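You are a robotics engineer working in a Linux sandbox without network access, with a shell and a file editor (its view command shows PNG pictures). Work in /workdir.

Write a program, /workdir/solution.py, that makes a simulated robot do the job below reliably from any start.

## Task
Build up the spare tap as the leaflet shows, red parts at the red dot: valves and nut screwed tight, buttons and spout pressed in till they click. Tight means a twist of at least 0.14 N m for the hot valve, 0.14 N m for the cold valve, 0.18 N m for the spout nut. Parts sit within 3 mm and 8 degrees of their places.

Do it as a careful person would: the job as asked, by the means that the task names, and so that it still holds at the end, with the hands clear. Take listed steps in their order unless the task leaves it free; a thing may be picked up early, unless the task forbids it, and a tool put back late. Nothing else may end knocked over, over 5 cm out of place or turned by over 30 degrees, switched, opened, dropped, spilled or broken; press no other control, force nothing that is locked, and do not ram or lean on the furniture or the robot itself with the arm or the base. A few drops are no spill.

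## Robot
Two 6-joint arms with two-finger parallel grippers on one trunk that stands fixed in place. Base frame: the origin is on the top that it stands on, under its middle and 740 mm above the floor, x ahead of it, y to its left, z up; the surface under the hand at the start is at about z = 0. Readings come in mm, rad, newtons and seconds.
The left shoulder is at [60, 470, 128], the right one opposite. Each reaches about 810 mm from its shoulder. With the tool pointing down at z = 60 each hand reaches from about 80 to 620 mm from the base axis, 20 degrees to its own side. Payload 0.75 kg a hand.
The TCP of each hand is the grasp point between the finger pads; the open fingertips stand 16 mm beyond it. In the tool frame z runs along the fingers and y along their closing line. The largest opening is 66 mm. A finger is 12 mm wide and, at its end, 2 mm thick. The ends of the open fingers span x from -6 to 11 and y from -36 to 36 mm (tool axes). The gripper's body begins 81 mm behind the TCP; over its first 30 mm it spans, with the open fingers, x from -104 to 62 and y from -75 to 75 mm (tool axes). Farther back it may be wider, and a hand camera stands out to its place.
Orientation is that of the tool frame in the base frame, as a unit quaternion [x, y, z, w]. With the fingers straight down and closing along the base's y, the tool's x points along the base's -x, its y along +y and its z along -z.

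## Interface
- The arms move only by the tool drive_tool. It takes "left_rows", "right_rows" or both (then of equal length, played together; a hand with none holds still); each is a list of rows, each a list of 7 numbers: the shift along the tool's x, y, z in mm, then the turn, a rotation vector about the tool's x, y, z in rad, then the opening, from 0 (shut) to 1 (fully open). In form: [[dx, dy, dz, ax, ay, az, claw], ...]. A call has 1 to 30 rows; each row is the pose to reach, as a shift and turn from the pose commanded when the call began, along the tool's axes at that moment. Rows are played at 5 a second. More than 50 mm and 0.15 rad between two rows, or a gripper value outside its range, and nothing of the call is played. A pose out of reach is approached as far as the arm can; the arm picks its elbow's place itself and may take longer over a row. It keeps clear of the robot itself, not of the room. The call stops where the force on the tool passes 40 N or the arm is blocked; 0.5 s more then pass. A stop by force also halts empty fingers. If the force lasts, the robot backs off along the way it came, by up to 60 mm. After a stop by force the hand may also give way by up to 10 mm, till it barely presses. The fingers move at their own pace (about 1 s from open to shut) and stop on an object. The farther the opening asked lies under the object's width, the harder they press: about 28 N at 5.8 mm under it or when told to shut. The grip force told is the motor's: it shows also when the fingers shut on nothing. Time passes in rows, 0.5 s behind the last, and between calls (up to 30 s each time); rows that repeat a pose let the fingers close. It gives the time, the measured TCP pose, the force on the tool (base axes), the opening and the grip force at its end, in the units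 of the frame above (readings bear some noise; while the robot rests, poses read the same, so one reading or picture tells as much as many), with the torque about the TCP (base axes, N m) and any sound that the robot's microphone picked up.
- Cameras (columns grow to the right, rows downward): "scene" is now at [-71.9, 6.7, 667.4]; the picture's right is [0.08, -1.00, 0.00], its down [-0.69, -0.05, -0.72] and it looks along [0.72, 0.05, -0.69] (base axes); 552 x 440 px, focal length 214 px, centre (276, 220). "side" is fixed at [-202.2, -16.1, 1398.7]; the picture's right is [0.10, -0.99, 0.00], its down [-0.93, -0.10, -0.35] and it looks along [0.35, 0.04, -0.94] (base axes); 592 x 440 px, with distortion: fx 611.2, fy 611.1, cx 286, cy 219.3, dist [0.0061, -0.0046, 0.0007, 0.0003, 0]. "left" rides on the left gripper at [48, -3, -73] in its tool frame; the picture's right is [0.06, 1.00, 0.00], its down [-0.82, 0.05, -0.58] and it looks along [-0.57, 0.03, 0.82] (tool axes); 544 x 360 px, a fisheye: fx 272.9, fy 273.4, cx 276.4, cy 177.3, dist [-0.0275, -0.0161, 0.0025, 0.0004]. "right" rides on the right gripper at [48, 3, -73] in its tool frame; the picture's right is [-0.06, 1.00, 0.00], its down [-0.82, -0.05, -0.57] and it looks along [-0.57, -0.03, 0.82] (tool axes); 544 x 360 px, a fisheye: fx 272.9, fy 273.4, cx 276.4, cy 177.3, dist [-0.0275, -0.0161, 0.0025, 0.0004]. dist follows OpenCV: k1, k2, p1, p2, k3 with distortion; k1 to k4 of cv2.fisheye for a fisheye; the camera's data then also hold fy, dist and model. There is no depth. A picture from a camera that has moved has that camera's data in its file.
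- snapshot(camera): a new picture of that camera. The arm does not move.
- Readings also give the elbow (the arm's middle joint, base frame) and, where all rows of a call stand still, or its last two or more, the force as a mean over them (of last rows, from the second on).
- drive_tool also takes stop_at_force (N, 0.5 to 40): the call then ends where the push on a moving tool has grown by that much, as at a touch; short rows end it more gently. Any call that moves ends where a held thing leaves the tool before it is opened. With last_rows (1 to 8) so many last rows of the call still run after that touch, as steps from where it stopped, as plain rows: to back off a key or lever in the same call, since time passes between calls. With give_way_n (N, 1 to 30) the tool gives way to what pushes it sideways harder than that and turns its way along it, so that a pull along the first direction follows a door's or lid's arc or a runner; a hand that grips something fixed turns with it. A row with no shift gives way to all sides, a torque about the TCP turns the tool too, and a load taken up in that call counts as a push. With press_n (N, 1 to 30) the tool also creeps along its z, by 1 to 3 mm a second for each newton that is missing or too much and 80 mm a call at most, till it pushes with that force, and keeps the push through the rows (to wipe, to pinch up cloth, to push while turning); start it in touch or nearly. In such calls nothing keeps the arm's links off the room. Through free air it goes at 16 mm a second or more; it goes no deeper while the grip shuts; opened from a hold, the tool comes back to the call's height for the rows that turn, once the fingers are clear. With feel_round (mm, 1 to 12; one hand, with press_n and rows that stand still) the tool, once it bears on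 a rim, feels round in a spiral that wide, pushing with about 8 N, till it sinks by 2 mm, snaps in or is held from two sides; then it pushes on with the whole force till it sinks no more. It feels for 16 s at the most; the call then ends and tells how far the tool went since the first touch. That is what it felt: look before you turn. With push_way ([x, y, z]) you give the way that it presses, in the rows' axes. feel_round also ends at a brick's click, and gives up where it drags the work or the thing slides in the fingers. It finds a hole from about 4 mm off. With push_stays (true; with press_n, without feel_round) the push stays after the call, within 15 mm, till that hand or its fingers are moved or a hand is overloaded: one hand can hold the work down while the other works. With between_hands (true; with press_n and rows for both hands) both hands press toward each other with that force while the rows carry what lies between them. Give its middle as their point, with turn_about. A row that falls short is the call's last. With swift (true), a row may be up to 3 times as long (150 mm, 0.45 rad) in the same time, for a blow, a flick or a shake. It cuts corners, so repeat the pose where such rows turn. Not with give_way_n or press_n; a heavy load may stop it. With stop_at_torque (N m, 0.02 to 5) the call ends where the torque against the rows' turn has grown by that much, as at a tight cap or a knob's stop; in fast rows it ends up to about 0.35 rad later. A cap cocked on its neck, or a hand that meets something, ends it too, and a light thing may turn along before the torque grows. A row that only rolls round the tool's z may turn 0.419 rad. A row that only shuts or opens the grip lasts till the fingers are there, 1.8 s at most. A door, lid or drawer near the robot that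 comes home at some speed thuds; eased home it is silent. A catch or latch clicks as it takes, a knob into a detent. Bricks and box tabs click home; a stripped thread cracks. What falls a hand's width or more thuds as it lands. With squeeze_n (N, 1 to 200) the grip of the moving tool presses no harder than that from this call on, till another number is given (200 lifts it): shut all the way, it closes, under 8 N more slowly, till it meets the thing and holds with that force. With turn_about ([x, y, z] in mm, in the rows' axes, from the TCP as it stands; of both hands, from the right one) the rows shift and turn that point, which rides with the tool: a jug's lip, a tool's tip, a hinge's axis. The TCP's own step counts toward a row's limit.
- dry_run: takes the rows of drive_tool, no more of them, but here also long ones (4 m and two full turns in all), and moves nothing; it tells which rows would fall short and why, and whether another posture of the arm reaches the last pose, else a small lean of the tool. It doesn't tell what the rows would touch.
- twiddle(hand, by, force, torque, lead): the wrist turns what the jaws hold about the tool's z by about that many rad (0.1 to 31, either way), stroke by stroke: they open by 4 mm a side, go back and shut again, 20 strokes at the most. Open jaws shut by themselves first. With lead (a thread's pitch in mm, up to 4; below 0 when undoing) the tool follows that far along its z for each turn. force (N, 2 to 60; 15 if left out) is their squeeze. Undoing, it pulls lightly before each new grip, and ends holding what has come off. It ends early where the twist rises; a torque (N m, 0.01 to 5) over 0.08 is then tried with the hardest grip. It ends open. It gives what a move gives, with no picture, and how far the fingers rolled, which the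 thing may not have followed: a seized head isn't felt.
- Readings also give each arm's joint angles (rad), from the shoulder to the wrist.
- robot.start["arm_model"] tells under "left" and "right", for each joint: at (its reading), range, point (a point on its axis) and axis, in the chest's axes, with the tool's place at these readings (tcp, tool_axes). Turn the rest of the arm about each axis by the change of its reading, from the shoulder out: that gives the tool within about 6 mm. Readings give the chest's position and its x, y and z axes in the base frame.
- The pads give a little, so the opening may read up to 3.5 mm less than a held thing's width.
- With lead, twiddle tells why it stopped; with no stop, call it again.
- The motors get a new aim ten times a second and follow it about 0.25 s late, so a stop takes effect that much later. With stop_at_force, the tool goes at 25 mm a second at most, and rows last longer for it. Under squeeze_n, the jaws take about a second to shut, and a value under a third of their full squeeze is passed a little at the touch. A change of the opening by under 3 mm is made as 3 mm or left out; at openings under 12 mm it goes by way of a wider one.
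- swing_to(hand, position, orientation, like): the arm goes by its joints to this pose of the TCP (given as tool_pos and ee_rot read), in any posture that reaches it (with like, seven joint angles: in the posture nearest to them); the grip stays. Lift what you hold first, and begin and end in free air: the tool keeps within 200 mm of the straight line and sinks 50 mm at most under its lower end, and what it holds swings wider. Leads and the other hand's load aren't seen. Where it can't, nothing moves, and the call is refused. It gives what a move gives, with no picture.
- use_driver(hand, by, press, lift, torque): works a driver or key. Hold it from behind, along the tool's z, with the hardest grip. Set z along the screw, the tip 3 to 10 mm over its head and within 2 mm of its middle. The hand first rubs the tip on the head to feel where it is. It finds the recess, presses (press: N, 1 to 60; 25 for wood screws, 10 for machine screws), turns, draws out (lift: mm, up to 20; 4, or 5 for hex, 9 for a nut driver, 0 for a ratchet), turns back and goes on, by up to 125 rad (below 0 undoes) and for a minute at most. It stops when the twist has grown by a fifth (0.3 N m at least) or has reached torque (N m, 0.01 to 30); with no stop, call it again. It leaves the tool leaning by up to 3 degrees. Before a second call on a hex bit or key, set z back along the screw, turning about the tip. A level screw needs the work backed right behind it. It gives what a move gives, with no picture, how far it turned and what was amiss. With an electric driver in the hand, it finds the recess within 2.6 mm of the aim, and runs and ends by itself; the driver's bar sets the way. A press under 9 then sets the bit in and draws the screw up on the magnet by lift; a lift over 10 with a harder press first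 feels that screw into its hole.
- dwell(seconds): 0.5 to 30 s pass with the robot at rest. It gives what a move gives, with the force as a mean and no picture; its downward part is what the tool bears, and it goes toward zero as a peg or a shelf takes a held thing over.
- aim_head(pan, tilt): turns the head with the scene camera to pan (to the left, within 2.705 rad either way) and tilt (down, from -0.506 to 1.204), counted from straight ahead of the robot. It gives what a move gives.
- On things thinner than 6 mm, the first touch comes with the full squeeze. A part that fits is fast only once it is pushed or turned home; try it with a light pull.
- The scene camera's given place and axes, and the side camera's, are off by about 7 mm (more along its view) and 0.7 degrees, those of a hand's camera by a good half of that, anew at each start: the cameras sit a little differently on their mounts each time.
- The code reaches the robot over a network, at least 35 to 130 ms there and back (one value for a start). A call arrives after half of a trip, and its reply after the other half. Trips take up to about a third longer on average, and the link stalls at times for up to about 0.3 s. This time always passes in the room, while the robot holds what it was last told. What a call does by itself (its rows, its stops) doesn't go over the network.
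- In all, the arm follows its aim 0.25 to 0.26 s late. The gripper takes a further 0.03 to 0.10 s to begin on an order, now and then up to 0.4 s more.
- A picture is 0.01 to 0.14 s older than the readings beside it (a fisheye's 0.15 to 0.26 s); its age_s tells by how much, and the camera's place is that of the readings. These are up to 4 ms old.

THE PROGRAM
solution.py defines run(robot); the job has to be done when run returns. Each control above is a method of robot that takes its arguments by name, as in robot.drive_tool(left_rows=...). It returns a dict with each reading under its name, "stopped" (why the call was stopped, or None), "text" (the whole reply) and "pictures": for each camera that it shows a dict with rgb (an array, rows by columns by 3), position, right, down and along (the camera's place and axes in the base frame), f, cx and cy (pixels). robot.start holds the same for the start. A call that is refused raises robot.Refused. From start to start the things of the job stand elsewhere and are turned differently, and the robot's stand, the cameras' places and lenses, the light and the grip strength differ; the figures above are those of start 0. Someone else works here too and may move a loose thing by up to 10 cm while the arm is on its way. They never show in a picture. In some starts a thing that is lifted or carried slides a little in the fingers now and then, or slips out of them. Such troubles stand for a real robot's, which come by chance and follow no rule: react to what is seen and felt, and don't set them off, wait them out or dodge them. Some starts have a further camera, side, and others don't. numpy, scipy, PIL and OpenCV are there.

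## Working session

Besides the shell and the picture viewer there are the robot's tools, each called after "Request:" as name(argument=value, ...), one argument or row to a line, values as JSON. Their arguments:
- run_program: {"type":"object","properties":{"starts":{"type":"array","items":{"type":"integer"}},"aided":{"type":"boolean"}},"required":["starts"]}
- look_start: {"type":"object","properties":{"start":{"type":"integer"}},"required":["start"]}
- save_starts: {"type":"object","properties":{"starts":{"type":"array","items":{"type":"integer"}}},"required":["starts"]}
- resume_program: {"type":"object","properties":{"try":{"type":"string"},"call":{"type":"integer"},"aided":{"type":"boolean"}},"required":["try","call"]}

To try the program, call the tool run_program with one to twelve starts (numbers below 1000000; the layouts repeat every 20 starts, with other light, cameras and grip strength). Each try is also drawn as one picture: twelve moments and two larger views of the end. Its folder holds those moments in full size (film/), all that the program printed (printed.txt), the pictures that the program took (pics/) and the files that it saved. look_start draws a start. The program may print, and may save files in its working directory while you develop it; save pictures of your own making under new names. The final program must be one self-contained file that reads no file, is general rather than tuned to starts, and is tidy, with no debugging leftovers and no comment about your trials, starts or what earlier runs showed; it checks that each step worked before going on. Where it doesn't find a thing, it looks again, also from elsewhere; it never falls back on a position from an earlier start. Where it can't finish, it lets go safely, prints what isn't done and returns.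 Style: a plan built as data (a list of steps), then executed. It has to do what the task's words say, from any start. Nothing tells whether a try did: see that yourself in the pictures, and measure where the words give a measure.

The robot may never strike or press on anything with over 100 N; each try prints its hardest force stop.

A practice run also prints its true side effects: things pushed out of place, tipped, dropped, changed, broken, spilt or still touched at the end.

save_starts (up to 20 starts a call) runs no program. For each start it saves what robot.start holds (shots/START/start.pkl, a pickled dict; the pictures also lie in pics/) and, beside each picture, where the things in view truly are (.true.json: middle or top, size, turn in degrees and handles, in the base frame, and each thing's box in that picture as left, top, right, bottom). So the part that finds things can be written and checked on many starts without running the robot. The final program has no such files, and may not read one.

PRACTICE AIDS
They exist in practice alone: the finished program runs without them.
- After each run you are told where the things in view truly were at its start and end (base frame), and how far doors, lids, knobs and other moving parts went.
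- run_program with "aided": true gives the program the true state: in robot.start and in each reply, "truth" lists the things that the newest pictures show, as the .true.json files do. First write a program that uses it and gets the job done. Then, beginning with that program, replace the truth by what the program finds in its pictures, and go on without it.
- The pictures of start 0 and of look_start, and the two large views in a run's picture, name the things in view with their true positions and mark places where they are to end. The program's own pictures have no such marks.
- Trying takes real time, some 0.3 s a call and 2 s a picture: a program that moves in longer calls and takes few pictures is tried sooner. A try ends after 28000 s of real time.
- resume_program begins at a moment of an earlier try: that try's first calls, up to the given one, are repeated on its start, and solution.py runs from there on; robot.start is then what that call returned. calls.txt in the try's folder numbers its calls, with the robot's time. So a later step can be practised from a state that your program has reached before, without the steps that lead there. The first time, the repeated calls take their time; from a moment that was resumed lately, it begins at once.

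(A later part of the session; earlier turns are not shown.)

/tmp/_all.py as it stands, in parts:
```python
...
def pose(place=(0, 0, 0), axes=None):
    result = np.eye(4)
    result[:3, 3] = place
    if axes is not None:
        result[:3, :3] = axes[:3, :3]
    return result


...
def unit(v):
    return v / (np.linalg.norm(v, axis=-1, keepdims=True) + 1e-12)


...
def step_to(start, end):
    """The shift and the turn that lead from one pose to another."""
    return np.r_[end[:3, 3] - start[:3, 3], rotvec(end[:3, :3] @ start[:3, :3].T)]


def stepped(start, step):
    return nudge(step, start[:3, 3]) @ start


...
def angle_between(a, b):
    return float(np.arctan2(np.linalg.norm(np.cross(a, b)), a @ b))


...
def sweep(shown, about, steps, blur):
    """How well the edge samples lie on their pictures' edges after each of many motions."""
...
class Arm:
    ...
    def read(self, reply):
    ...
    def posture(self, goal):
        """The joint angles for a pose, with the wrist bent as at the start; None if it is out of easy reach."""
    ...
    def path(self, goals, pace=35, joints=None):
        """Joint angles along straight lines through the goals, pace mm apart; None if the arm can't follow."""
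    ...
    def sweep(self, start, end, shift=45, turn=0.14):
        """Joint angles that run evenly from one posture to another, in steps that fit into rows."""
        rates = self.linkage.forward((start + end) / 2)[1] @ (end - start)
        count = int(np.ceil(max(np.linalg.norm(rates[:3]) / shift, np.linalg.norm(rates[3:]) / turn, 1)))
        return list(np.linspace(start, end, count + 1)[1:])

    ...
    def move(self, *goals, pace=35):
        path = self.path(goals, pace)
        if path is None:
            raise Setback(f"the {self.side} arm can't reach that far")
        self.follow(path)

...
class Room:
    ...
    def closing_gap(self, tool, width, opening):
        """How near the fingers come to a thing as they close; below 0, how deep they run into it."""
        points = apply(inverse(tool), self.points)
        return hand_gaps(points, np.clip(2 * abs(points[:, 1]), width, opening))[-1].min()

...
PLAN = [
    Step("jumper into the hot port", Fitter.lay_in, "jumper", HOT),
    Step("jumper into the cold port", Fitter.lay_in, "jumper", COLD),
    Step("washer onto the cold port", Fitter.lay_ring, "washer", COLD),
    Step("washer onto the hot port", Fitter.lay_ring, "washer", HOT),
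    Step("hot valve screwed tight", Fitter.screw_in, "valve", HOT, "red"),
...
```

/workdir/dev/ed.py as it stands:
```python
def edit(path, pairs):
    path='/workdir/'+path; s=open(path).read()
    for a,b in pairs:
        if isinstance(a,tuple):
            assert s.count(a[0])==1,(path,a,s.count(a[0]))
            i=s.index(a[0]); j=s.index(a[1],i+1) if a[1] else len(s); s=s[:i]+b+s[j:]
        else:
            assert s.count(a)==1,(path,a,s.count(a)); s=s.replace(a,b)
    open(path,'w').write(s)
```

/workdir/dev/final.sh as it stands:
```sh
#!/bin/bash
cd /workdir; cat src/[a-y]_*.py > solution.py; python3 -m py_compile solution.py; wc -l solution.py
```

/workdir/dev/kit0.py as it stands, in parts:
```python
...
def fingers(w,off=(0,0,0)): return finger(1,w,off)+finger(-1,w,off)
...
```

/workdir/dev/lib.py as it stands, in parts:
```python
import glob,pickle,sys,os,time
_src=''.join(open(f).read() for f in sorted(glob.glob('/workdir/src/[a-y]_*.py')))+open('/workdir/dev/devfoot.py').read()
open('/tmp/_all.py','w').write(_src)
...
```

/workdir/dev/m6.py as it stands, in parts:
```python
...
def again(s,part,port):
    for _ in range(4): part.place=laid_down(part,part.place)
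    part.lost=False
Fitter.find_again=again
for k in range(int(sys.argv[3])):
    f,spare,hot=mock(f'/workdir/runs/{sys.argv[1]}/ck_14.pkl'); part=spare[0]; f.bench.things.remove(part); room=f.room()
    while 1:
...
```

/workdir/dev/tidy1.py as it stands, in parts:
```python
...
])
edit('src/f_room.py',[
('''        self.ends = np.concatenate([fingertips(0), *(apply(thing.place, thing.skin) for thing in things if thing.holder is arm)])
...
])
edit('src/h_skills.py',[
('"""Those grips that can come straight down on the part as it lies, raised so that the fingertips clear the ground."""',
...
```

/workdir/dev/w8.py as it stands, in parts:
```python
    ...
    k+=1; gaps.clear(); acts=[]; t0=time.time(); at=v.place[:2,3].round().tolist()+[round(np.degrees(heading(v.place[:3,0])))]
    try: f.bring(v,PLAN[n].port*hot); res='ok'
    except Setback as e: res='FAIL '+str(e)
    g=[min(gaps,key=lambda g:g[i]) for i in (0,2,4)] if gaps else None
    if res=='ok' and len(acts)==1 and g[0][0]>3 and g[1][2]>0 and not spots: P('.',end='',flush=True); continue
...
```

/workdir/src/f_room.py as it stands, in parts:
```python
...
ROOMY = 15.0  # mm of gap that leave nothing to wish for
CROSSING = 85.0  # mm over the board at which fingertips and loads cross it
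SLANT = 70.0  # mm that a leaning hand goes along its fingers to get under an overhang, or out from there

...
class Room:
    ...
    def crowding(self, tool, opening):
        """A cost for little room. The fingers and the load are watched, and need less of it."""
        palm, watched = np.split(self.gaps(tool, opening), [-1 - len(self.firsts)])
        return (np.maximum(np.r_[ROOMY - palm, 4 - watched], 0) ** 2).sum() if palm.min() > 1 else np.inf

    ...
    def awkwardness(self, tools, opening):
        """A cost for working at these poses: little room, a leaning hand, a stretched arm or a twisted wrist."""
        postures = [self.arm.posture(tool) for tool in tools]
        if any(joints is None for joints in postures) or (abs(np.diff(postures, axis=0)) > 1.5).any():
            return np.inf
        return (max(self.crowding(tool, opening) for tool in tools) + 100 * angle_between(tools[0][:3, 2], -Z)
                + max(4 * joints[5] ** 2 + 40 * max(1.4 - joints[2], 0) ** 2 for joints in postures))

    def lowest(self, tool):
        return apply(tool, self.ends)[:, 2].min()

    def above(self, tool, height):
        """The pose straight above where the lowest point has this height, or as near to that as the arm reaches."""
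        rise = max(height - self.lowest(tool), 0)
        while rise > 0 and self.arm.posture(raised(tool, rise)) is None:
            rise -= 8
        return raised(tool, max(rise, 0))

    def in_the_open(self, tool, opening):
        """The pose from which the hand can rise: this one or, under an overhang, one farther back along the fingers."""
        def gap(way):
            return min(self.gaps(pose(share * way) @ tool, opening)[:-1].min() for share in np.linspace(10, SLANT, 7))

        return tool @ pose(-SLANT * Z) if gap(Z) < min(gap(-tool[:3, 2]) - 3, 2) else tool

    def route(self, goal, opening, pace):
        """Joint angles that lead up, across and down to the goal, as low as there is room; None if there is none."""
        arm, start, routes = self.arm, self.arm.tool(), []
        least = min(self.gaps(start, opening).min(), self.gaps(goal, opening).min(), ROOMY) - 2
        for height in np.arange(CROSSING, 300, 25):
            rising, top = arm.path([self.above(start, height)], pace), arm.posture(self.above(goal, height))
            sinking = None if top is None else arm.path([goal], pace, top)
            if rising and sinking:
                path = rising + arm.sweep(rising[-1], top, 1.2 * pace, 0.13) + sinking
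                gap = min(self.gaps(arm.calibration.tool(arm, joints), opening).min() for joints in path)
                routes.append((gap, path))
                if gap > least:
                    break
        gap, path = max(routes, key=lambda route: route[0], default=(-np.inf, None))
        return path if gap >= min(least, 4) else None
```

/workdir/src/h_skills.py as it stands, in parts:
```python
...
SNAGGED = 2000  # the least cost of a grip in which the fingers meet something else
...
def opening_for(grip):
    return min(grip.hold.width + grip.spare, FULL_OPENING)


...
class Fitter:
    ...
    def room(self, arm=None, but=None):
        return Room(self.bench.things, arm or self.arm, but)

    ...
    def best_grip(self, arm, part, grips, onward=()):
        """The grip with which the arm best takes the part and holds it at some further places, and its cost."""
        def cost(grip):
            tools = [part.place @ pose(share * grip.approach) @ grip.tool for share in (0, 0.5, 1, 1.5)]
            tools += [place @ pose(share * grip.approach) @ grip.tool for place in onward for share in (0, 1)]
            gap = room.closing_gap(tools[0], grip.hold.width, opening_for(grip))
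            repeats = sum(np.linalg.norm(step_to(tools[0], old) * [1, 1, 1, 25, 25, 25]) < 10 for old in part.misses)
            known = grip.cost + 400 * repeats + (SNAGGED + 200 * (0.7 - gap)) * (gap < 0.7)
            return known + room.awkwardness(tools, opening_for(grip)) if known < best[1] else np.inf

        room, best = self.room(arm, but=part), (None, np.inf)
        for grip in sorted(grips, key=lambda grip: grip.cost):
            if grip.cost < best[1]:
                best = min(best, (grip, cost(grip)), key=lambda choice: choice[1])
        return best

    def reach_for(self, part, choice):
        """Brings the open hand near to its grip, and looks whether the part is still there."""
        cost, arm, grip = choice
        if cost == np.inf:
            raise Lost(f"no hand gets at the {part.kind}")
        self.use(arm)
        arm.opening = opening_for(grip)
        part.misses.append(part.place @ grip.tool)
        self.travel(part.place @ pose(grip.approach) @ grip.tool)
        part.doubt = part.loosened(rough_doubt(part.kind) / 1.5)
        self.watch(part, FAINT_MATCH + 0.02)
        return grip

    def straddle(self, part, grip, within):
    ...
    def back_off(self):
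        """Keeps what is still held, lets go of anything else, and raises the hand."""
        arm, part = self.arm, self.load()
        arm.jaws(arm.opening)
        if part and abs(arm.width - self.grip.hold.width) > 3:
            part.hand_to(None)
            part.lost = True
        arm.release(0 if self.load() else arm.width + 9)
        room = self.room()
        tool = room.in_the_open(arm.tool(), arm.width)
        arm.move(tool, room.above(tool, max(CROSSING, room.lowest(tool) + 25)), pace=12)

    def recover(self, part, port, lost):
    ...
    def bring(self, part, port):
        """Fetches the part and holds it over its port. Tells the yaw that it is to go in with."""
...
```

```bash
cd /workdir; export OMP_NUM_THREADS=1 OPENBLAS_NUM_THREADS=1; python3 - <<'EOF'
import sys; sys.path.insert(0,'dev')
from ed import edit
edit('src/f_room.py',[
('''        postures = [self.arm.posture(tool) for tool in tools]
        if any(joints is None for joints in postures) or (abs(np.diff(postures, axis=0)) > 1.5).any():
            return np.inf
        return (max(self.crowding(tool, opening) for tool in tools) + 100 * angle_between(tools[0][:3, 2], -Z)
''','''        crowding, postures = max(self.crowding(tool, opening) for tool in tools), []
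        for tool in tools:
            postures.append(self.arm.posture(tool) if crowding < np.inf else None)
            if postures[-1] is None or (abs(np.diff(postures, axis=0)) > 1.5).any():
                return np.inf
        return (crowding + 100 * angle_between(tools[0][:3, 2], -Z)
'''),
(('''    def in_the_open(''','''    def route('''),'''    def gap_along(self, tool, way, opening):
        """The hand's least gap on a straight way from a pose."""
        return min(self.gaps(pose(share * way) @ tool, opening)[:-1].min() for share in (0.25, 0.5, 0.75, 1))

    def overhung(self, tool, opening):
        """Whether something is in the hand's way up to the height at which it crosses the board."""
        rise = CROSSING - self.lowest(tool)
        return rise > 0 and self.gap_along(tool, rise * Z, opening) < min(self.gaps(tool, opening)[:-1].min() - 2, 4)

    def in_the_open(self, tool, opening):
        """The pose from which the hand can rise: this one or, under an overhang, one farther back along the fingers."""
        ways = [Z, -tool[:3, 2]] if self.overhung(tool, opening) else [Z]
        gaps = [self.gap_along(tool, SLANT * way, opening) for way in ways]
        return tool @ pose(-SLANT * Z) if gaps[-1] > gaps[0] + 1 else tool

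'''),
])
edit('src/h_skills.py',[
('''            return known + room.awkwardness(tools, opening_for(grip)) if known < best[1] else np.inf
''','''            if known >= best[1] or room.overhung(tools[2], opening_for(grip)):
                return np.inf
            return known + room.awkwardness(tools, opening_for(grip))
''')])
edit('dev/w8.py',[('''    try: f.bring(v,PLAN[n].port*hot); res='ok'
    except Setback as e: res='FAIL '+str(e)
''','''    for _ in range(4):
        try: f.bring(v,PLAN[n].port*hot); res='ok'; break
        except Lost as e: res='FAIL '+str(e); break
        except Setback as e: res='FAIL '+str(e); acts.append('X')
''')])
EOF
sed -n 66,100p src/f_room.py; cd dev; (timeout 240 python3 w8.py head 60 > /tmp/b.txt 2>&1 & timeout 240 python3 w8.py shroud 60 > /tmp/a.txt 2>&1; wait); cat /tmp/a.txt; echo; cat /tmp/b.txt
```

```text
        return apply(tool, self.ends)[:, 2].min()

    def above(self, tool, height):
        """The pose straight above where the lowest point has this height, or as near to that as the arm reaches."""
        rise = max(height - self.lowest(tool), 0)
        while rise > 0 and self.arm.posture(raised(tool, rise)) is None:
            rise -= 8
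        return raised(tool, max(rise, 0))

    def gap_along(self, tool, way, opening):
        """The hand's least gap on a straight way from a pose."""
        return min(self.gaps(pose(share * way) @ tool, opening)[:-1].min() for share in (0.25, 0.5, 0.75, 1))

    def overhung(self, tool, opening):
        """Whether something is in the hand's way up to the height at which it crosses the board."""
        rise = CROSSING - self.lowest(tool)
        return rise > 0 and self.gap_along(tool, rise * Z, opening) < min(self.gaps(tool, opening)[:-1].min() - 2, 4)

    def in_the_open(self, tool, opening):
        """The pose from which the hand can rise: this one or, under an overhang, one farther back along the fingers."""
        ways = [Z, -tool[:3, 2]] if self.overhung(tool, opening) else [Z]
        gaps = [self.gap_along(tool, SLANT * way, opening) for way in ways]
        return tool @ pose(-SLANT * Z) if gaps[-1] > gaps[0] + 1 else tool

    def route(self, goal, opening, pace):
        """Joint angles that lead up, across and down to the goal, as low as there is room; None if there is none."""
        arm, start, routes = self.arm, self.arm.tool(), []
        least = min(self.gaps(start, opening).min(), self.gaps(goal, opening).min(), ROOMY) - 2
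        for height in np.arange(CROSSING, 300, 25):
            rising, top = arm.path([self.above(start, height)], pace), arm.posture(self.above(goal, height))
            sinking = None if top is None else arm.path([goal], pace, top)
            if rising and sinking:
                path = rising + arm.sweep(rising[-1], top, 1.2 * pace, 0.13) + sinking
                gap = min(self.gaps(arm.calibration.tool(arm, joints), opening).min() for joints in path)
                routes.append((gap, path))
[68.0, -193.0, -31] ok take289/l17 palm-0 spout fing-2 spout gr81 1s
[83.0, -196.0, -165] ok take300/l40 take0/l0 palm12 valve fing1 spout gr15 14s
.[73.0, -196.0, -76] ok take230/l30 take0/l0 palm9 spout fing9 spout gr46 14s
[89.0, -197.0, 21] FAIL the right hand finds no free way take321/l40 X X X X palm7 spout fing-0 spout gr19 15s
[86.0, -121.0, 163] FAIL the right hand finds no free way draw787 take460/l40 X X X X palm4 spout fing2 body gr19 42s
[96.0, -180.0, 132] ok take385/l40 take0/l0 palm5 spout fing1 spout stand gr15 16s
.[114.0, -181.0, -180] ok take544/l40s take0/l0 palm9 board fing1 spout stand gr15 18s
[95.0, -171.0, -39] ok take330/l40 take0/l0 palm7 spout fing7 spout gr15 17s

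........[56.0, -216.0, 163] ok take154/l20 take0/l0 palm10 spout fing10 valve stand gr61 9s
[43.0, -204.0, 33] ok take155/l20 take1/l0 palm19 spout fing12 valve gr57 8s
[66.0, -274.0, 132] ok take151/l20 take1/l0 palm21 spout fing6 spout stand gr45 8s
..[65.0, -266.0, -39] ok take195/l20 take0/l0 palm9 spout fing10 board gr61 8s
....[38.0, -168.0, 45] ok take318/l10 take0/l0 palm4 shroud fing2 valve stand gr87 8s
...[75.0, -290.0, 16] ok take80/l10 take0/l0 palm15 shroud fing3 spout stand gr28 10s
.[92.0, -191.0, -48] FAIL no hand gets at the head None 2s
.
```

```bash
cd /workdir; export OMP_NUM_THREADS=1 OPENBLAS_NUM_THREADS=1; python3 - <<'EOF'
import sys; sys.path.insert(0,'dev')
from ed import edit
s=open('src/f_room.py').read()
s=s[:s.index('    def gap_along(')]+'''    def gaps_along(self, poses, opening):
        """The least gaps on straight ways through the poses."""
        steps = [(start, step_to(start, end)) for start, end in zip(poses, poses[1:])]
        return np.min([self.gaps(stepped(start, share * step), opening) for start, step in steps
                       for share in np.linspace(1, 0, int(np.linalg.norm(step[:3]) / 15) + 1, endpoint=False)], axis=0)

    def way_up(self, tool, height, opening):
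        """Two poses that lead up to a height: straight or, under an overhang, with a slanting step first.
        Also tells whether the hand is clear all along them."""
        least, ways = min(self.gaps(tool, opening)[:-1].min() - 2, 8), []
        for step in SLANT * np.array([0 * Z, -tool[:3, 2], unit(Z - 2 * X)]):
            way = [pose(step) @ tool, self.above(pose(step) @ tool, height)]
            ways.append((self.gaps_along([tool, *way], opening)[:-1].min() - bool(ways), way))
            if ways[-1][0] > least:
                break
        gap, way = max(ways, key=lambda choice: choice[0])
        return way, gap > min(least, 4)

    def route(self, goal, opening, pace):
        """Joint angles that lead up, across and down to the goal, as low as there is room; None if there is none."""
        arm, start, routes = self.arm, self.arm.tool(), []
        least = min(self.gaps(start, opening).min(), self.gaps(goal, opening).min(), ROOMY) - 2
        for height in np.arange(CROSSING, 300, 25):
            up, (near, over) = (self.way_up(end, height, opening)[0] for end in (start, goal))
            rising, top = arm.path(up, pace), arm.posture(over)
            sinking = None if top is None else arm.path([near, goal], pace, top)
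            if rising and sinking:
                path = rising + arm.sweep(rising[-1], top, 1.2 * pace, 0.13) + sinking
                gap = self.gaps_along([arm.calibration.tool(arm, joints) for joints in path], opening).min()
                routes.append((gap, path))
                if gap > least:
                    break
        gap, path = max(routes, key=lambda route: route[0], default=(-np.inf, None))
        return path if gap >= min(least, 4) else None
'''
s=s.replace("mm that a leaning hand goes along its fingers to get under an overhang, or out from there","mm of the slanting step with which the hand gets under an overhang, or out from there")
open('src/f_room.py','w').write(s)
edit('src/h_skills.py',[
(('''            if known >= best[1] or room.overhung''','''
        room, best = self.room(arm'''),'''            total = known + room.awkwardness(tools, opening_for(grip)) if known < best[1] else np.inf
            return total if total < best[1] and room.way_up(tools[2], CROSSING + 20, opening_for(grip))[1] else np.inf
'''),
('''        tool = room.in_the_open(arm.tool(), arm.width)
        arm.move(tool, room.above(tool, max(CROSSING, room.lowest(tool) + 25)), pace=12)
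''','''        arm.move(*room.way_up(arm.tool(), max(CROSSING, room.lowest(arm.tool()) + 25), arm.width)[0], pace=12)
''')])
EOF
cd dev; (timeout 280 python3 w8.py shroud "[(111,-191),(108,-183),(111,-160),(68,-193),(89,-197),(86,-121),(120,-175)]" > /tmp/b.txt 2>&1;  timeout 200 python3 mock.py 31 >> /tmp/b.txt 2>&1) & SEED=1 timeout 280 python3 w8.py shroud 60 > /tmp/a.txt 2>&1; wait; cat /tmp/a.txt; echo; cat /tmp/b.txt
```

```text
[118.0, -184.0, 52] ok take613/l40s take0/l0 palm7 valve stand fing1 spout stand gr15 13s
.[68.0, -216.0, 109] ok take222/l30 take0/l0 palm13 spout fing6 head gr46 14s
[96.0, -119.0, 146] ok draw917 take954/l40s take0/l0 palm1 valve fing2 body gr15 32s
[81.0, -123.0, -10] ok take646/l30s take0/l0 palm-1 spout fing2 body gr46 13s
[104.0, -121.0, -135] FAIL no hand gets at the shroud None 4s
.[73.0, -201.0, -113] ok take225/l30 take0/l0 palm11 spout fing11 spout stand gr46 14s
[93.0, -143.0, -51] ok take409/l40 take0/l0 palm9 valve fing12 board gr15 12s
[104.0, -163.0, -127] ok take479/l40 take0/l0 palm5 spout fing8 spout gr15 13s
.....[53.0, -134.0, 152] ok take258/l30 take0/l0 palm12 valve fing1 valve gr46 13s
.[53.0, -130.0, -85] ok take284/l30 take0/l0 palm11 spout fing3 body gr46 13s

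[111.0, -191.0, 0] ok take1063/l40s take0/l0 palm-0 spout fing-5 spout gr15 13s
[108.0, -183.0, 0] ok take541/l40s take0/l0 palm13 valve stand fing2 spout stand gr15 14s
[111.0, -160.0, 0] ok take578/l40s take0/l0 palm8 spout fing7 spout gr15 14s
[68.0, -193.0, 0] ok take219/l17 palm6 spout fing10 valve gr81 1s
[89.0, -197.0, 0] ok take305/l40 take0/l0 palm9 spout fing1 spout stand gr15 13s
[86.0, -121.0, 0] ok take609/l20 take0/l0 palm1 spout fing-12 spout gr14 14s
[120.0, -175.0, 0] ok take621/l40s take0/l0 palm6 valve stand fing2 spout gr15 13s
0l infl 0r infl 2r infl 2l infl 0l infl 0r infl 2l infl 4l infl 66r infl 0l infl 2l infl 5r infl 0r infl 0l infl 38r infl 40l 137l ok
```

```bash
cd /workdir; export OMP_NUM_THREADS=1 OPENBLAS_NUM_THREADS=1; python3 - <<'EOF'
import sys; sys.path.insert(0,'dev')
from ed import edit
edit('src/h_skills.py',[
(('''            gap = room.closing_gap(tools[0], grip''','''
        room, best = self.room(arm'''),'''            opening = opening_for(grip)
            gap = min(room.closing_gap(tools[0], grip.hold.width, opening), *room.gaps_along(tools[:3], opening)[:-1])
            repeats = sum(np.linalg.norm(step_to(tools[0], old) * [1, 1, 1, 25, 25, 25]) < 10 for old in part.misses)
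            known = grip.cost + 400 * repeats + (SNAGGED + 200 * (0.7 - gap)) * (gap < 0.7)
            total = known + room.awkwardness(tools, opening) if known < best[1] else np.inf
            return total if total < best[1] and room.way_up(tools[2], CROSSING + 20, opening)[1] else np.inf
''')])
EOF
cd dev; (timeout 200 python3 w8.py shroud "[(111,-191),(86,-121),(81,-123,-10),(96,-119,146),(104,-121),(111,-135),(100,-140),(75,-118)]" > /tmp/b.txt 2>&1) & SEED=1 timeout 200 python3 w8.py head "[(92,-191,-48),(85,-195,10),(80,-200,30),(75,-185,0),(70,-210,45),(100,-295,0),(100,-295,45),(58,-243,20)]" > /tmp/a.txt 2>&1; wait; cat /tmp/a.txt; echo; cat /tmp/b.txt
```

```text
[92.0, -191.0, -48] ok take2615/l20s take1/l0 palm4 spout fing0 spout stand gr57 27s
[85.0, -195.0, 10] ok draw421 draw107 take232/l30 take0/l0 palm9 spout fing7 spout stand gr26 37s
[80.0, -200.0, 30] ok take377/l20s take1/l0 palm10 spout fing10 spout stand gr57 11s
[75.0, -185.0, 0] ok take228/l30 take0/l0 palm10 spout fing7 spout stand gr35 12s
[70.0, -210.0, 45] ok take262/l20 take1/l0 palm8 spout fing10 spout stand gr57 9s
[100.0, -295.0, 0] ok take134/l0 palm6 spout fing7 spout stand gr20 1s
[100.0, -295.0, 45] ok take110/l10 take0/l0 palm12 spout fing9 board gr32 9s
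[58.0, -243.0, 20] ok take186/l20 take1/l0 palm9 spout fing12 valve gr57 9s

[111.0, -191.0, 0] ok take3227/l40s take0/l0 palm10 valve fing-2 spout stand gr15 78s
[86.0, -121.0, 0] ok draw572 take428/l40 take0/l0 palm5 spout fing2 body gr15 62s
[81.0, -123.0, -10] ok take664/l40s take0/l0 palm5 head fing3 body gr15 17s
```

```bash
cd /workdir; export OMP_NUM_THREADS=1 OPENBLAS_NUM_THREADS=1; pkill -f w8.py; dev/final.sh; python3 dev/unused.py; awk 'length>120{print FILENAME": "FNR}' solution.py; cd dev; (for s in "[0,0]" "[-50,0]" "[50,50]"; do SHIFT=$s timeout 200 python3 mock.py 31; done > /tmp/a.txt 2>&1) & (for s in "[0,-50]" "[50,0]"; do SHIFT=$s timeout 200 python3 mock.py 31; done; timeout 100 python3 w2.py valve 3) > /tmp/b.txt 2>&1; wait; cat /tmp/a.txt /tmp/b.txt | sed 's/infl //g'
```

```text
2314 solution.py
arg edges spacing
arg handing_over _
0l 0r 2r 2l 0l 0r 2l 4l 66r 0l 2l 5r 0r 0l 38r 40l 137l ok
0l 0r 2r 2l 0l 0r 1l 1l 65r 0l 1l 6r 0r 0l 38r 23l 137l ok
0l 73l Traceback (most recent call last):
  File "/workdir/dev/mock.py", line 23, in <module>
    lib.LOG.clear(); step.skill(f,part,port); lib._print(*[l.split()[1]+l.split()[2][0] for l in lib.LOG if 'choose' in l],end=' ')
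                     ~~~~~~~~~~^^^^^^^^^^^^^
  File "/tmp/_all.py", line 2084, in lay_ring
    self.drop_ring(part, port)
    ~~~~~~~~~~~~~~^^^^^^^^^^^^
  File "/tmp/_all.py", line 2047, in drop_ring
    yaw, rim = self.bring(part, port), FITS[part.kind].stages[0]
               ~~~~~~~~~~^^^^^^^^^^^^
  File "/tmp/_all.py", line 1992, in bring
    self.fetch(part, port)
    ~~~~~~~~~~^^^^^^^^^^^^
  File "/tmp/_all.py", line 1891, in fetch
    self.find_again(part, port)
    ~~~~~~~~~~~~~~~^^^^^^^^^^^^
  File "/tmp/_all.py", line 1752, in find_again
    pictures = self.look_round()
  File "/tmp/_all.py", line 1690, in look_round
    pictures = [sighting.picture for sighting in sightings if sighting.match > FAIR_MATCH]
                                                              ^^^^^^^^^^^^^^
AttributeError: 'NoneType' object has no attribute 'match'
0l 0r 2r 2l 0l 0r 7r 0r 67r 1l 1l 4r 0r 0l 39r 81l 137l ok
0l 0r 2r 2l 0l Traceback (most recent call last):
  File "/workdir/dev/mock.py", line 23, in <module>
    lib.LOG.clear(); step.skill(f,part,port); lib._print(*[l.split()[1]+l.split()[2][0] for l in lib.LOG if 'choose' in l],end=' ')
                     ~~~~~~~~~~^^^^^^^^^^^^^
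  File "/tmp/_all.py", line 2134, in screw_in
    self.put_in(part, port)
    ~~~~~~~~~~~^^^^^^^^^^^^
  File "/tmp/_all.py", line 2005, in put_in
    yaw, stages = self.bring(part, port), FITS[part.kind].stages
                  ~~~~~~~~~~^^^^^^^^^^^^
  File "/tmp/_all.py", line 1995, in bring
    self.travel(self.spot(port, fit.top + 14, yaw) @ inverse(part.place))
    ~~~~~~~~~~~^^^^^^^^^^^^^^^^^^^^^^^^^^^^^^^^^^^^^^^^^^^^^^^^^^^^^^^^^^
  File "/tmp/_all.py", line 2389, in g
    r = f(self, *a, **k); say(f'    {name}', show(self, r, *a, **k)); return r
  File "/tmp/_all.py", line 1628, in travel
    raise Setback(f"the {self.arm.side} hand finds no free way")
lib.Setback: the right hand finds no free way
[3084]0 at[   3. -128.] t97 inf 4s
[2714]1 at[  14. -135.] t102 333 own258 cg6.7 gap9.5 way[1.  0.3] tip16 w34 by6 4s
..
```

```bash
cd /workdir/dev; export OMP_NUM_THREADS=1 OPENBLAS_NUM_THREADS=1; sed -i "s#glob.glob('/workdir/src/\[a-y\]_\*.py')#glob.glob(os.environ.get('SRC','/workdir/src')+'/[a-y]_*.py')#" lib.py; (for s in "[50,50]" "[50,0]"; do SRC=/workdir/dev/old9 SHIFT=$s timeout 200 python3 mock.py 31 2>&1 | sed -n '1p;$p'; done;  SRC=/workdir/dev/old9 timeout 100 python3 w2.py valve 1) > /tmp/a.txt 2>&1 & (for s in "[-50,-50]" "[-100,-50]" "[-50,-100]"; do SHIFT=$s timeout 200 python3 mock.py 31; done) > /tmp/b.txt 2>&1; wait; cat /tmp/a.txt /tmp/b.txt | sed 's/infl //g'
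```

```text
0l 73l Traceback (most recent call last):
AttributeError: 'NoneType' object has no attribute 'match'
0l 0r 2r 2l 0l Traceback (most recent call last):
lib.Setback: the right hand finds no free way
[3084]0 at[   3. -128.] t97 inf 7s
[2714]1 at[  14. -135.] t102 333 own258 cg6.7 gap9.5 way[1.  0.3] tip16 w34 by6 11s
0l 0r 2r 2l 0l 0r 4r 0r 66r 0l 1l 5r 0r 0l 39r 73l 137l ok
0l 0r 2r 3l 0l 0r 3r 0r 64r 0l 0l 6r 0r 0l 39r 70l 137l ok
0l 0r 2r 2l 0l 0r 1r 0r 66r 1l 0l 4r 0r 0l 41r 230r 137r ok
```

```bash
cd /workdir; dev/final.sh; cp solution.py dev/final_v4.py; df -h /workdir | tail -1
```

```text
2314 solution.py
/dev/vda        252G   15G   67G  19% /
```

Request:
run_program(
  starts=[713,800,804,807,809,815,816,818],
)

```text
start 713: the program ran to its end; ended at 1091 s after 618 calls; force stops 0; side effects: none; picture: runs/082_start713/film.png
truly, at the start (base frame, mm): valve jumper middle [223.0, 140.0, 42.0], turned -90.0 degrees; fibre washer middle [223.0, 80.0, 35.0], turned -90.0 degrees; valve shroud middle [368.0, 145.0, 41.0], turned -90.0 degrees; cross head middle [338.0, 240.0, 33.0], turned -110.0 degrees; valve jumper middle [223.0, -180.0, 42.0], turned -90.0 degrees; fibre washer middle [223.0, -120.0, 35.0], turned -90.0 degrees; valve shroud middle [368.0, -185.0, 41.0], turned -90.0 degrees; cross head middle [338.0, -280.0, 33.0], turned -70.0 degrees; spout seal middle [223.0, 15.0, 36.0], turned -90.0 degrees; hot valve middle [298.0, 155.0, 60.0], turned -90.0 degrees; index button middle [253.0, 225.0, 30.0], turned -90.0 degrees; cold valve middle [298.0, -195.0, 60.0], turned -90.0 degrees; index button middle [253.0, -265.0, 30.0], turned -90.0 degrees; spout nut middle [223.0, -55.0, 33.0],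 turned -90.0 degrees; swan neck spout middle [425.0, -205.0, 117.0], turned -180.0 degrees; mixer body middle [350.0, -20.0, 56.0], turned -90.0 degrees
truly, at the end (base frame, mm): valve jumper middle [323.0, 54.0, 78.0], turned -90.0 degrees; fibre washer middle [323.0, 55.0, 81.0], turned -76.0 degrees; valve shroud middle [322.0, 54.0, 99.0], turned -120.0 degrees; cross head middle [322.0, 54.0, 125.0], turned -90.0 degrees; valve jumper middle [324.0, -95.0, 78.0], turned -106.0 degrees; fibre washer middle [322.0, -96.0, 81.0], turned -105.0 degrees; valve shroud middle [323.0, -96.0, 99.0], turned -136.0 degrees; cross head middle [323.0, -96.0, 125.0], turned 0.0 degrees; spout seal middle [322.0, -20.0, 88.0], turned -105.0 degrees; hot valve middle [323.0, 55.0, 106.0], turned -74.0 degrees; index button middle [323.0, 55.0, 141.0], turned -89.0 degrees; cold valve middle [323.0, -95.0, 106.0], turned -74.0 degrees; index button middle [323.0, -95.0, 141.0], turned -105.0 degrees; spout nut middle [323.0, -20.0, 84.0], turned -117.0 degrees; swan neck spout middle [267.0, -21.0, 153.0], turned -89.0 degrees; mixer body middle [349.0, -20.0, 56.0], turned -90.0 degrees
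The tap is built.

start 800: the program ran to its end; ended at 1073 s after 611 calls; force stops 0; side effects: none; picture: runs/082_start800/film.png
truly, at the start (base frame, mm): valve jumper middle [223.0, 140.0, 42.0], turned -90.0 degrees; fibre washer middle [223.0, 80.0, 35.0], turned -90.0 degrees; valve shroud middle [368.0, 145.0, 41.0], turned -90.0 degrees; cross head middle [338.0, 240.0, 33.0], turned -110.0 degrees; valve jumper middle [223.0, -180.0, 42.0], turned -90.0 degrees; fibre washer middle [223.0, -120.0, 35.0], turned -90.0 degrees; valve shroud middle [368.0, -185.0, 41.0], turned -90.0 degrees; cross head middle [338.0, -280.0, 33.0], turned -70.0 degrees; spout seal middle [223.0, 15.0, 36.0], turned -90.0 degrees; hot valve middle [298.0, 155.0, 60.0], turned -90.0 degrees; index button middle [253.0, 225.0, 30.0], turned -90.0 degrees; cold valve middle [298.0, -195.0, 60.0], turned -90.0 degrees; index button middle [253.0, -265.0, 30.0], turned -90.0 degrees; spout nut middle [223.0, -55.0, 33.0], turned -90.0 degrees; swan neck spout middle [425.0, -205.0, 117.0], turned -180.0 degrees; mixer body middle [350.0, -20.0, 56.0], turned -90.0 degrees
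truly, at the end (base frame, mm): valve jumper middle [324.0, 54.0, 78.0], turned -87.0 degrees; fibre washer middle [323.0, 55.0, 81.0], turned -76.0 degrees; valve shroud middle [322.0, 55.0, 99.0], turned -120.0 degrees; cross head middle [323.0, 54.0, 125.0], turned -90.0 degrees; valve jumper middle [324.0, -96.0, 78.0], turned -99.0 degrees; fibre washer middle [322.0, -95.0, 81.0], turned -105.0 degrees; valve shroud middle [322.0, -96.0, 99.0], turned 135.0 degrees; cross head middle [322.0, -96.0, 125.0], turned 0.0 degrees; spout seal middle [323.0, -20.0, 88.0], turned -106.0 degrees; hot valve middle [323.0, 55.0, 106.0], turned -77.0 degrees; index button middle [323.0, 55.0, 141.0], turned -104.0 degrees; cold valve middle [323.0, -95.0, 106.0], turned -74.0 degrees; index button middle [323.0, -95.0, 141.0], turned -106.0 degrees; spout nut middle [323.0, -20.0, 84.0], turned -111.0 degrees; swan neck spout middle [267.0, -21.0, 153.0], turned -89.0 degrees; mixer body middle [349.0, -20.0, 56.0], turned -90.0 degrees
The tap is built.

start 804: the program ran to its end; ended at 1226 s after 682 calls; force stops 0; side effects: none; picture: runs/082_start804/film.png
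truly, at the start (base frame, mm): valve jumper middle [223.0, 140.0, 42.0], turned -90.0 degrees; fibre washer middle [223.0, 80.0, 35.0], turned -90.0 degrees; valve shroud middle [368.0, 145.0, 41.0], turned -90.0 degrees; cross head middle [338.0, 240.0, 33.0], turned -110.0 degrees; valve jumper middle [223.0, -180.0, 42.0], turned -90.0 degrees; fibre washer middle [223.0, -120.0, 35.0], turned -90.0 degrees; valve shroud middle [368.0, -185.0, 41.0], turned -90.0 degrees; cross head middle [338.0, -280.0, 33.0], turned -70.0 degrees; spout seal middle [223.0, 15.0, 36.0], turned -90.0 degrees; hot valve middle [298.0, 155.0, 60.0], turned -90.0 degrees; index button middle [253.0, 225.0, 30.0], turned -90.0 degrees; cold valve middle [298.0, -195.0, 60.0], turned -90.0 degrees; index button middle [253.0, -265.0, 30.0], turned -90.0 degrees; spout nut middle [223.0, -55.0, 33.0], turned -90.0 degrees; swan neck spout middle [425.0, -205.0, 117.0], turned -180.0 degrees; mixer body middle [350.0, -20.0, 56.0], turned -90.0 degrees
truly, at the end (base frame, mm): valve jumper middle [324.0, 55.0, 78.0], turned -90.0 degrees; fibre washer middle [323.0, 54.0, 81.0], turned -75.0 degrees; valve shroud middle [324.0, 54.0, 99.0], turned -121.0 degrees; cross head middle [324.0, 54.0, 125.0], turned -89.0 degrees; valve jumper middle [323.0, -95.0, 78.0], turned -106.0 degrees; fibre washer middle [322.0, -95.0, 81.0], turned -108.0 degrees; valve shroud middle [323.0, -95.0, 99.0], turned -120.0 degrees; cross head middle [322.0, -96.0, 125.0], turned 0.0 degrees; spout seal middle [323.0, -20.0, 88.0], turned -106.0 degrees; hot valve middle [323.0, 55.0, 106.0], turned -105.0 degrees; index button middle [323.0, 55.0, 141.0], turned -75.0 degrees; cold valve middle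 [322.0, -95.0, 106.0], turned -75.0 degrees; index button middle [322.0, -95.0, 141.0], turned -105.0 degrees; spout nut middle [323.0, -20.0, 84.0], turned 61.0 degrees; swan neck spout middle [267.0, -20.0, 153.0], turned -90.0 degrees; mixer body middle [349.0, -21.0, 56.0], turned -90.0 degrees
spout nut screwed tight: the nut isn't where it was
The tap is built.

start 807: the program ran to its end; ended at 1146 s after 638 calls; force stops 0; side effects: none; picture: runs/082_start807/film.png
truly, at the start (base frame, mm): valve jumper middle [223.0, 140.0, 42.0], turned -90.0 degrees; fibre washer middle [223.0, 80.0, 35.0], turned -90.0 degrees; valve shroud middle [368.0, 145.0, 41.0], turned -90.0 degrees; cross head middle [338.0, 240.0, 33.0], turned -110.0 degrees; valve jumper middle [223.0, -180.0, 42.0], turned -90.0 degrees; fibre washer middle [223.0, -120.0, 35.0], turned -90.0 degrees; valve shroud middle [368.0, -185.0, 41.0], turned -90.0 degrees; cross head middle [338.0, -280.0, 33.0], turned -70.0 degrees; spout seal middle [223.0, 15.0, 36.0], turned -90.0 degrees; hot valve middle [298.0, 155.0, 60.0], turned -90.0 degrees; index button middle [253.0, 225.0, 30.0], turned -90.0 degrees; cold valve middle [298.0, -195.0, 60.0], turned -90.0 degrees; index button middle [253.0, -265.0, 30.0], turned -90.0 degrees; spout nut middle [223.0, -55.0, 33.0], turned -90.0 degrees; swan neck spout middle [425.0, -205.0, 117.0], turned -180.0 degrees; mixer body middle [350.0, -20.0, 56.0], turned -90.0 degrees
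truly, at the end (base frame, mm): valve jumper middle [323.0, 55.0, 78.0], turned -90.0 degrees; fibre washer middle [323.0, 55.0, 81.0], turned -96.0 degrees; valve shroud middle [323.0, 55.0, 99.0], turned -135.0 degrees; cross head middle [323.0, 55.0, 125.0], turned -89.0 degrees; valve jumper middle [323.0, -96.0, 78.0], turned -90.0 degrees; fibre washer middle [322.0, -96.0, 81.0], turned -130.0 degrees; valve shroud middle [324.0, -96.0, 99.0], turned -120.0 degrees; cross head middle [323.0, -96.0, 125.0], turned 0.0 degrees; spout seal middle [323.0, -20.0, 88.0], turned -105.0 degrees; hot valve middle [323.0, 54.0, 106.0], turned -105.0 degrees; index button middle [323.0, 54.0, 141.0], turned -118.0 degrees; cold valve middle [323.0, -96.0, 106.0], turned -75.0 degrees; index button middle [323.0, -96.0, 141.0], turned -106.0 degrees; spout nut middle [323.0, -21.0, 84.0], turned -163.0 degrees; swan neck spout middle [267.0, -20.0, 153.0], turned -90.0 degrees; mixer body middle [349.0, -21.0, 56.0], turned -90.0 degrees
The tap is built.

start 809: the program ran to its end; ended at 1106 s after 633 calls; force stops 0; side effects: none; picture: runs/082_start809/film.png
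truly, at the start (base frame, mm): valve jumper middle [223.0, 140.0, 42.0], turned -90.0 degrees; fibre washer middle [223.0, 80.0, 35.0], turned -90.0 degrees; valve shroud middle [368.0, 145.0, 41.0], turned -90.0 degrees; cross head middle [338.0, 240.0, 33.0], turned -110.0 degrees; valve jumper middle [223.0, -180.0, 42.0], turned -90.0 degrees; fibre washer middle [223.0, -120.0, 35.0], turned -90.0 degrees; valve shroud middle [368.0, -185.0, 41.0], turned -90.0 degrees; cross head middle [338.0, -280.0, 33.0], turned -70.0 degrees; spout seal middle [223.0, 15.0, 36.0], turned -90.0 degrees; hot valve middle [298.0, 155.0, 60.0], turned -90.0 degrees; index button middle [253.0, 225.0, 30.0], turned -90.0 degrees; cold valve middle [298.0, -195.0, 60.0], turned -90.0 degrees; index button middle [253.0, -265.0, 30.0], turned -90.0 degrees; spout nut middle [223.0, -55.0, 33.0], turned -90.0 degrees; swan neck spout middle [425.0, -205.0, 117.0], turned 180.0 degrees; mixer body middle [350.0, -20.0, 56.0], turned -90.0 degrees
truly, at the end (base frame, mm): valve jumper middle [324.0, 54.0, 78.0], turned -90.0 degrees; fibre washer middle [323.0, 54.0, 81.0], turned -75.0 degrees; valve shroud middle [323.0, 55.0, 99.0], turned -136.0 degrees; cross head middle [324.0, 55.0, 125.0], turned -89.0 degrees; valve jumper middle [323.0, -95.0, 78.0], turned -91.0 degrees; fibre washer middle [322.0, -96.0, 81.0], turned -105.0 degrees; valve shroud middle [322.0, -96.0, 99.0], turned 121.0 degrees; cross head middle [322.0, -96.0, 125.0], turned 0.0 degrees; spout seal middle [323.0, -20.0, 88.0], turned -106.0 degrees; hot valve middle [324.0, 54.0, 106.0], turned -81.0 degrees; index button middle [324.0, 54.0, 141.0], turned -88.0 degrees; cold valve middle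 [322.0, -96.0, 106.0], turned -74.0 degrees; index button middle [322.0, -96.0, 141.0], turned -90.0 degrees; spout nut middle [323.0, -21.0, 84.0], turned 161.0 degrees; swan neck spout middle [267.0, -21.0, 153.0], turned -90.0 degrees; mixer body middle [350.0, -21.0, 56.0], turned -90.0 degrees
The tap is built.

start 815: the program ran to its end; ended at 1179 s after 665 calls; force stops 0; side effects: none; picture: runs/082_start815/film.png
truly, at the start (base frame, mm): valve jumper middle [223.0, 140.0, 42.0], turned -90.0 degrees; fibre washer middle [223.0, 80.0, 35.0], turned -90.0 degrees; valve shroud middle [368.0, 145.0, 41.0], turned -90.0 degrees; cross head middle [338.0, 240.0, 33.0], turned -110.0 degrees; valve jumper middle [223.0, -180.0, 42.0], turned -90.0 degrees; fibre washer middle [223.0, -120.0, 35.0], turned -90.0 degrees; valve shroud middle [368.0, -185.0, 41.0], turned -90.0 degrees; cross head middle [338.0, -280.0, 33.0], turned -70.0 degrees; spout seal middle [223.0, 15.0, 36.0], turned -90.0 degrees; hot valve middle [298.0, 155.0, 60.0], turned -90.0 degrees; index button middle [253.0, 225.0, 30.0], turned -90.0 degrees; cold valve middle [298.0, -195.0, 60.0], turned -90.0 degrees; index button middle [253.0, -265.0, 30.0], turned -90.0 degrees; spout nut middle [223.0, -55.0, 33.0], turned -90.0 degrees; swan neck spout middle [425.0, -205.0, 117.0], turned -180.0 degrees; mixer body middle [350.0, -20.0, 56.0], turned -90.0 degrees
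truly, at the end (base frame, mm): valve jumper middle [323.0, 55.0, 78.0], turned -90.0 degrees; fibre washer middle [322.0, 55.0, 81.0], turned -75.0 degrees; valve shroud middle [323.0, 55.0, 99.0], turned -150.0 degrees; cross head middle [322.0, 55.0, 125.0], turned -90.0 degrees; valve jumper middle [323.0, -95.0, 78.0], turned -90.0 degrees; fibre washer middle [322.0, -95.0, 81.0], turned -105.0 degrees; valve shroud middle [322.0, -95.0, 99.0], turned 120.0 degrees; cross head middle [322.0, -96.0, 125.0], turned 0.0 degrees; spout seal middle [323.0, -20.0, 88.0], turned -106.0 degrees; hot valve middle [323.0, 55.0, 106.0], turned -113.0 degrees; index button middle [323.0, 55.0, 141.0], turned -90.0 degrees; cold valve middle [323.0, -95.0, 106.0], turned -72.0 degrees; index button middle [323.0, -95.0, 141.0], turned -106.0 degrees; spout nut middle [323.0, -20.0, 84.0], turned -157.0 degrees; swan neck spout middle [267.0, -20.0, 153.0], turned -90.0 degrees; mixer body middle [349.0, -20.0, 56.0], turned -90.0 degrees
cold valve screwed tight: the right arm stopped: stopped in row 8 (right hand): the held thing left the tool; the commanded pose is now the measured one
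The tap is built.

start 816: the program ran to its end; ended at 1300 s after 685 calls; force stops 0; side effects: none; picture: runs/082_start816/film.png
truly, at the start (base frame, mm): valve jumper middle [223.0, 140.0, 42.0], turned -90.0 degrees; fibre washer middle [223.0, 80.0, 35.0], turned -90.0 degrees; valve shroud middle [368.0, 145.0, 41.0], turned -90.0 degrees; cross head middle [338.0, 240.0, 33.0], turned -110.0 degrees; valve jumper middle [223.0, -180.0, 42.0], turned -90.0 degrees; fibre washer middle [223.0, -120.0, 35.0], turned -90.0 degrees; valve shroud middle [368.0, -185.0, 41.0], turned -90.0 degrees; cross head middle [338.0, -280.0, 33.0], turned -70.0 degrees; spout seal middle [223.0, 15.0, 36.0], turned -90.0 degrees; hot valve middle [298.0, 155.0, 60.0], turned -90.0 degrees; index button middle [253.0, 225.0, 30.0], turned -90.0 degrees; cold valve middle [298.0, -195.0, 60.0], turned -90.0 degrees; index button middle [253.0, -265.0, 30.0], turned -90.0 degrees; spout nut middle [223.0, -55.0, 33.0], turned -90.0 degrees; swan neck spout middle [425.0, -205.0, 117.0], turned 180.0 degrees; mixer body middle [350.0, -20.0, 56.0], turned -90.0 degrees
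truly, at the end (base frame, mm): valve jumper middle [324.0, 55.0, 78.0], turned -74.0 degrees; fibre washer middle [323.0, 55.0, 81.0], turned -60.0 degrees; valve shroud middle [323.0, 55.0, 99.0], turned -135.0 degrees; cross head middle [323.0, 55.0, 125.0], turned -89.0 degrees; valve jumper middle [322.0, -95.0, 78.0], turned -106.0 degrees; fibre washer middle [322.0, -95.0, 81.0], turned -105.0 degrees; valve shroud middle [321.0, -95.0, 99.0], turned 120.0 degrees; cross head middle [322.0, -96.0, 125.0], turned 0.0 degrees; spout seal middle [323.0, -21.0, 88.0], turned -105.0 degrees; hot valve middle [323.0, 55.0, 106.0], turned 96.0 degrees; index button middle [323.0, 55.0, 141.0], turned -104.0 degrees; cold valve middle [323.0, -95.0, 106.0], turned -75.0 degrees; index button middle [323.0, -95.0, 141.0], turned -76.0 degrees; spout nut middle [323.0, -20.0, 84.0], turned -118.0 degrees; swan neck spout middle [267.0, -21.0, 153.0], turned -89.0 degrees; mixer body middle [349.0, -20.0, 56.0], turned -90.0 degrees
hot valve screwed tight: the left arm stopped: stopped in row 7 (left hand): the held thing left the tool; the commanded pose is now the measured one
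The tap is built.

start 818: the program ran to its end; ended at 1025 s after 599 calls; force stops 0; side effects: none; picture: runs/082_start818/film.png
truly, at the start (base frame, mm): valve jumper middle [223.0, 140.0, 42.0], turned -90.0 degrees; fibre washer middle [223.0, 80.0, 35.0], turned -90.0 degrees; valve shroud middle [368.0, 145.0, 41.0], turned -90.0 degrees; cross head middle [338.0, 240.0, 33.0], turned -110.0 degrees; valve jumper middle [223.0, -180.0, 42.0], turned -90.0 degrees; fibre washer middle [223.0, -120.0, 35.0], turned -90.0 degrees; valve shroud middle [368.0, -185.0, 41.0], turned -90.0 degrees; cross head middle [338.0, -280.0, 33.0], turned -70.0 degrees; spout seal middle [223.0, 15.0, 36.0], turned -90.0 degrees; hot valve middle [298.0, 155.0, 60.0], turned -90.0 degrees; index button middle [253.0, 225.0, 30.0], turned -90.0 degrees; cold valve middle [298.0, -195.0, 60.0], turned -90.0 degrees; index button middle [253.0, -265.0, 30.0], turned -90.0 degrees; spout nut middle [223.0, -55.0, 33.0], turned -90.0 degrees; swan neck spout middle [425.0, -205.0, 117.0], turned -180.0 degrees; mixer body middle [350.0, -20.0, 56.0], turned -90.0 degrees
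truly, at the end (base frame, mm): valve jumper middle [323.0, 53.0, 78.0], turned -88.0 degrees; fibre washer middle [323.0, 54.0, 81.0], turned -76.0 degrees; valve shroud middle [323.0, 55.0, 99.0], turned -105.0 degrees; cross head middle [323.0, 54.0, 125.0], turned -88.0 degrees; valve jumper middle [322.0, -97.0, 78.0], turned -122.0 degrees; fibre washer middle [323.0, -95.0, 81.0], turned -87.0 degrees; valve shroud middle [323.0, -96.0, 99.0], turned -151.0 degrees; cross head middle [322.0, -96.0, 125.0], turned -1.0 degrees; spout seal middle [323.0, -20.0, 88.0], turned -106.0 degrees; hot valve middle [323.0, 55.0, 106.0], turned -105.0 degrees; index button middle [323.0, 55.0, 141.0], turned -74.0 degrees; cold valve middle [323.0, -95.0, 106.0], turned -76.0 degrees; index button middle [323.0, -95.0, 141.0], turned -76.0 degrees; spout nut middle [323.0, -20.0, 84.0], turned -125.0 degrees; swan neck spout middle [267.0, -21.0, 153.0], turned -90.0 degrees; mixer body middle [350.0, -20.0, 56.0], turned -90.0 degrees
The tap is built.
```

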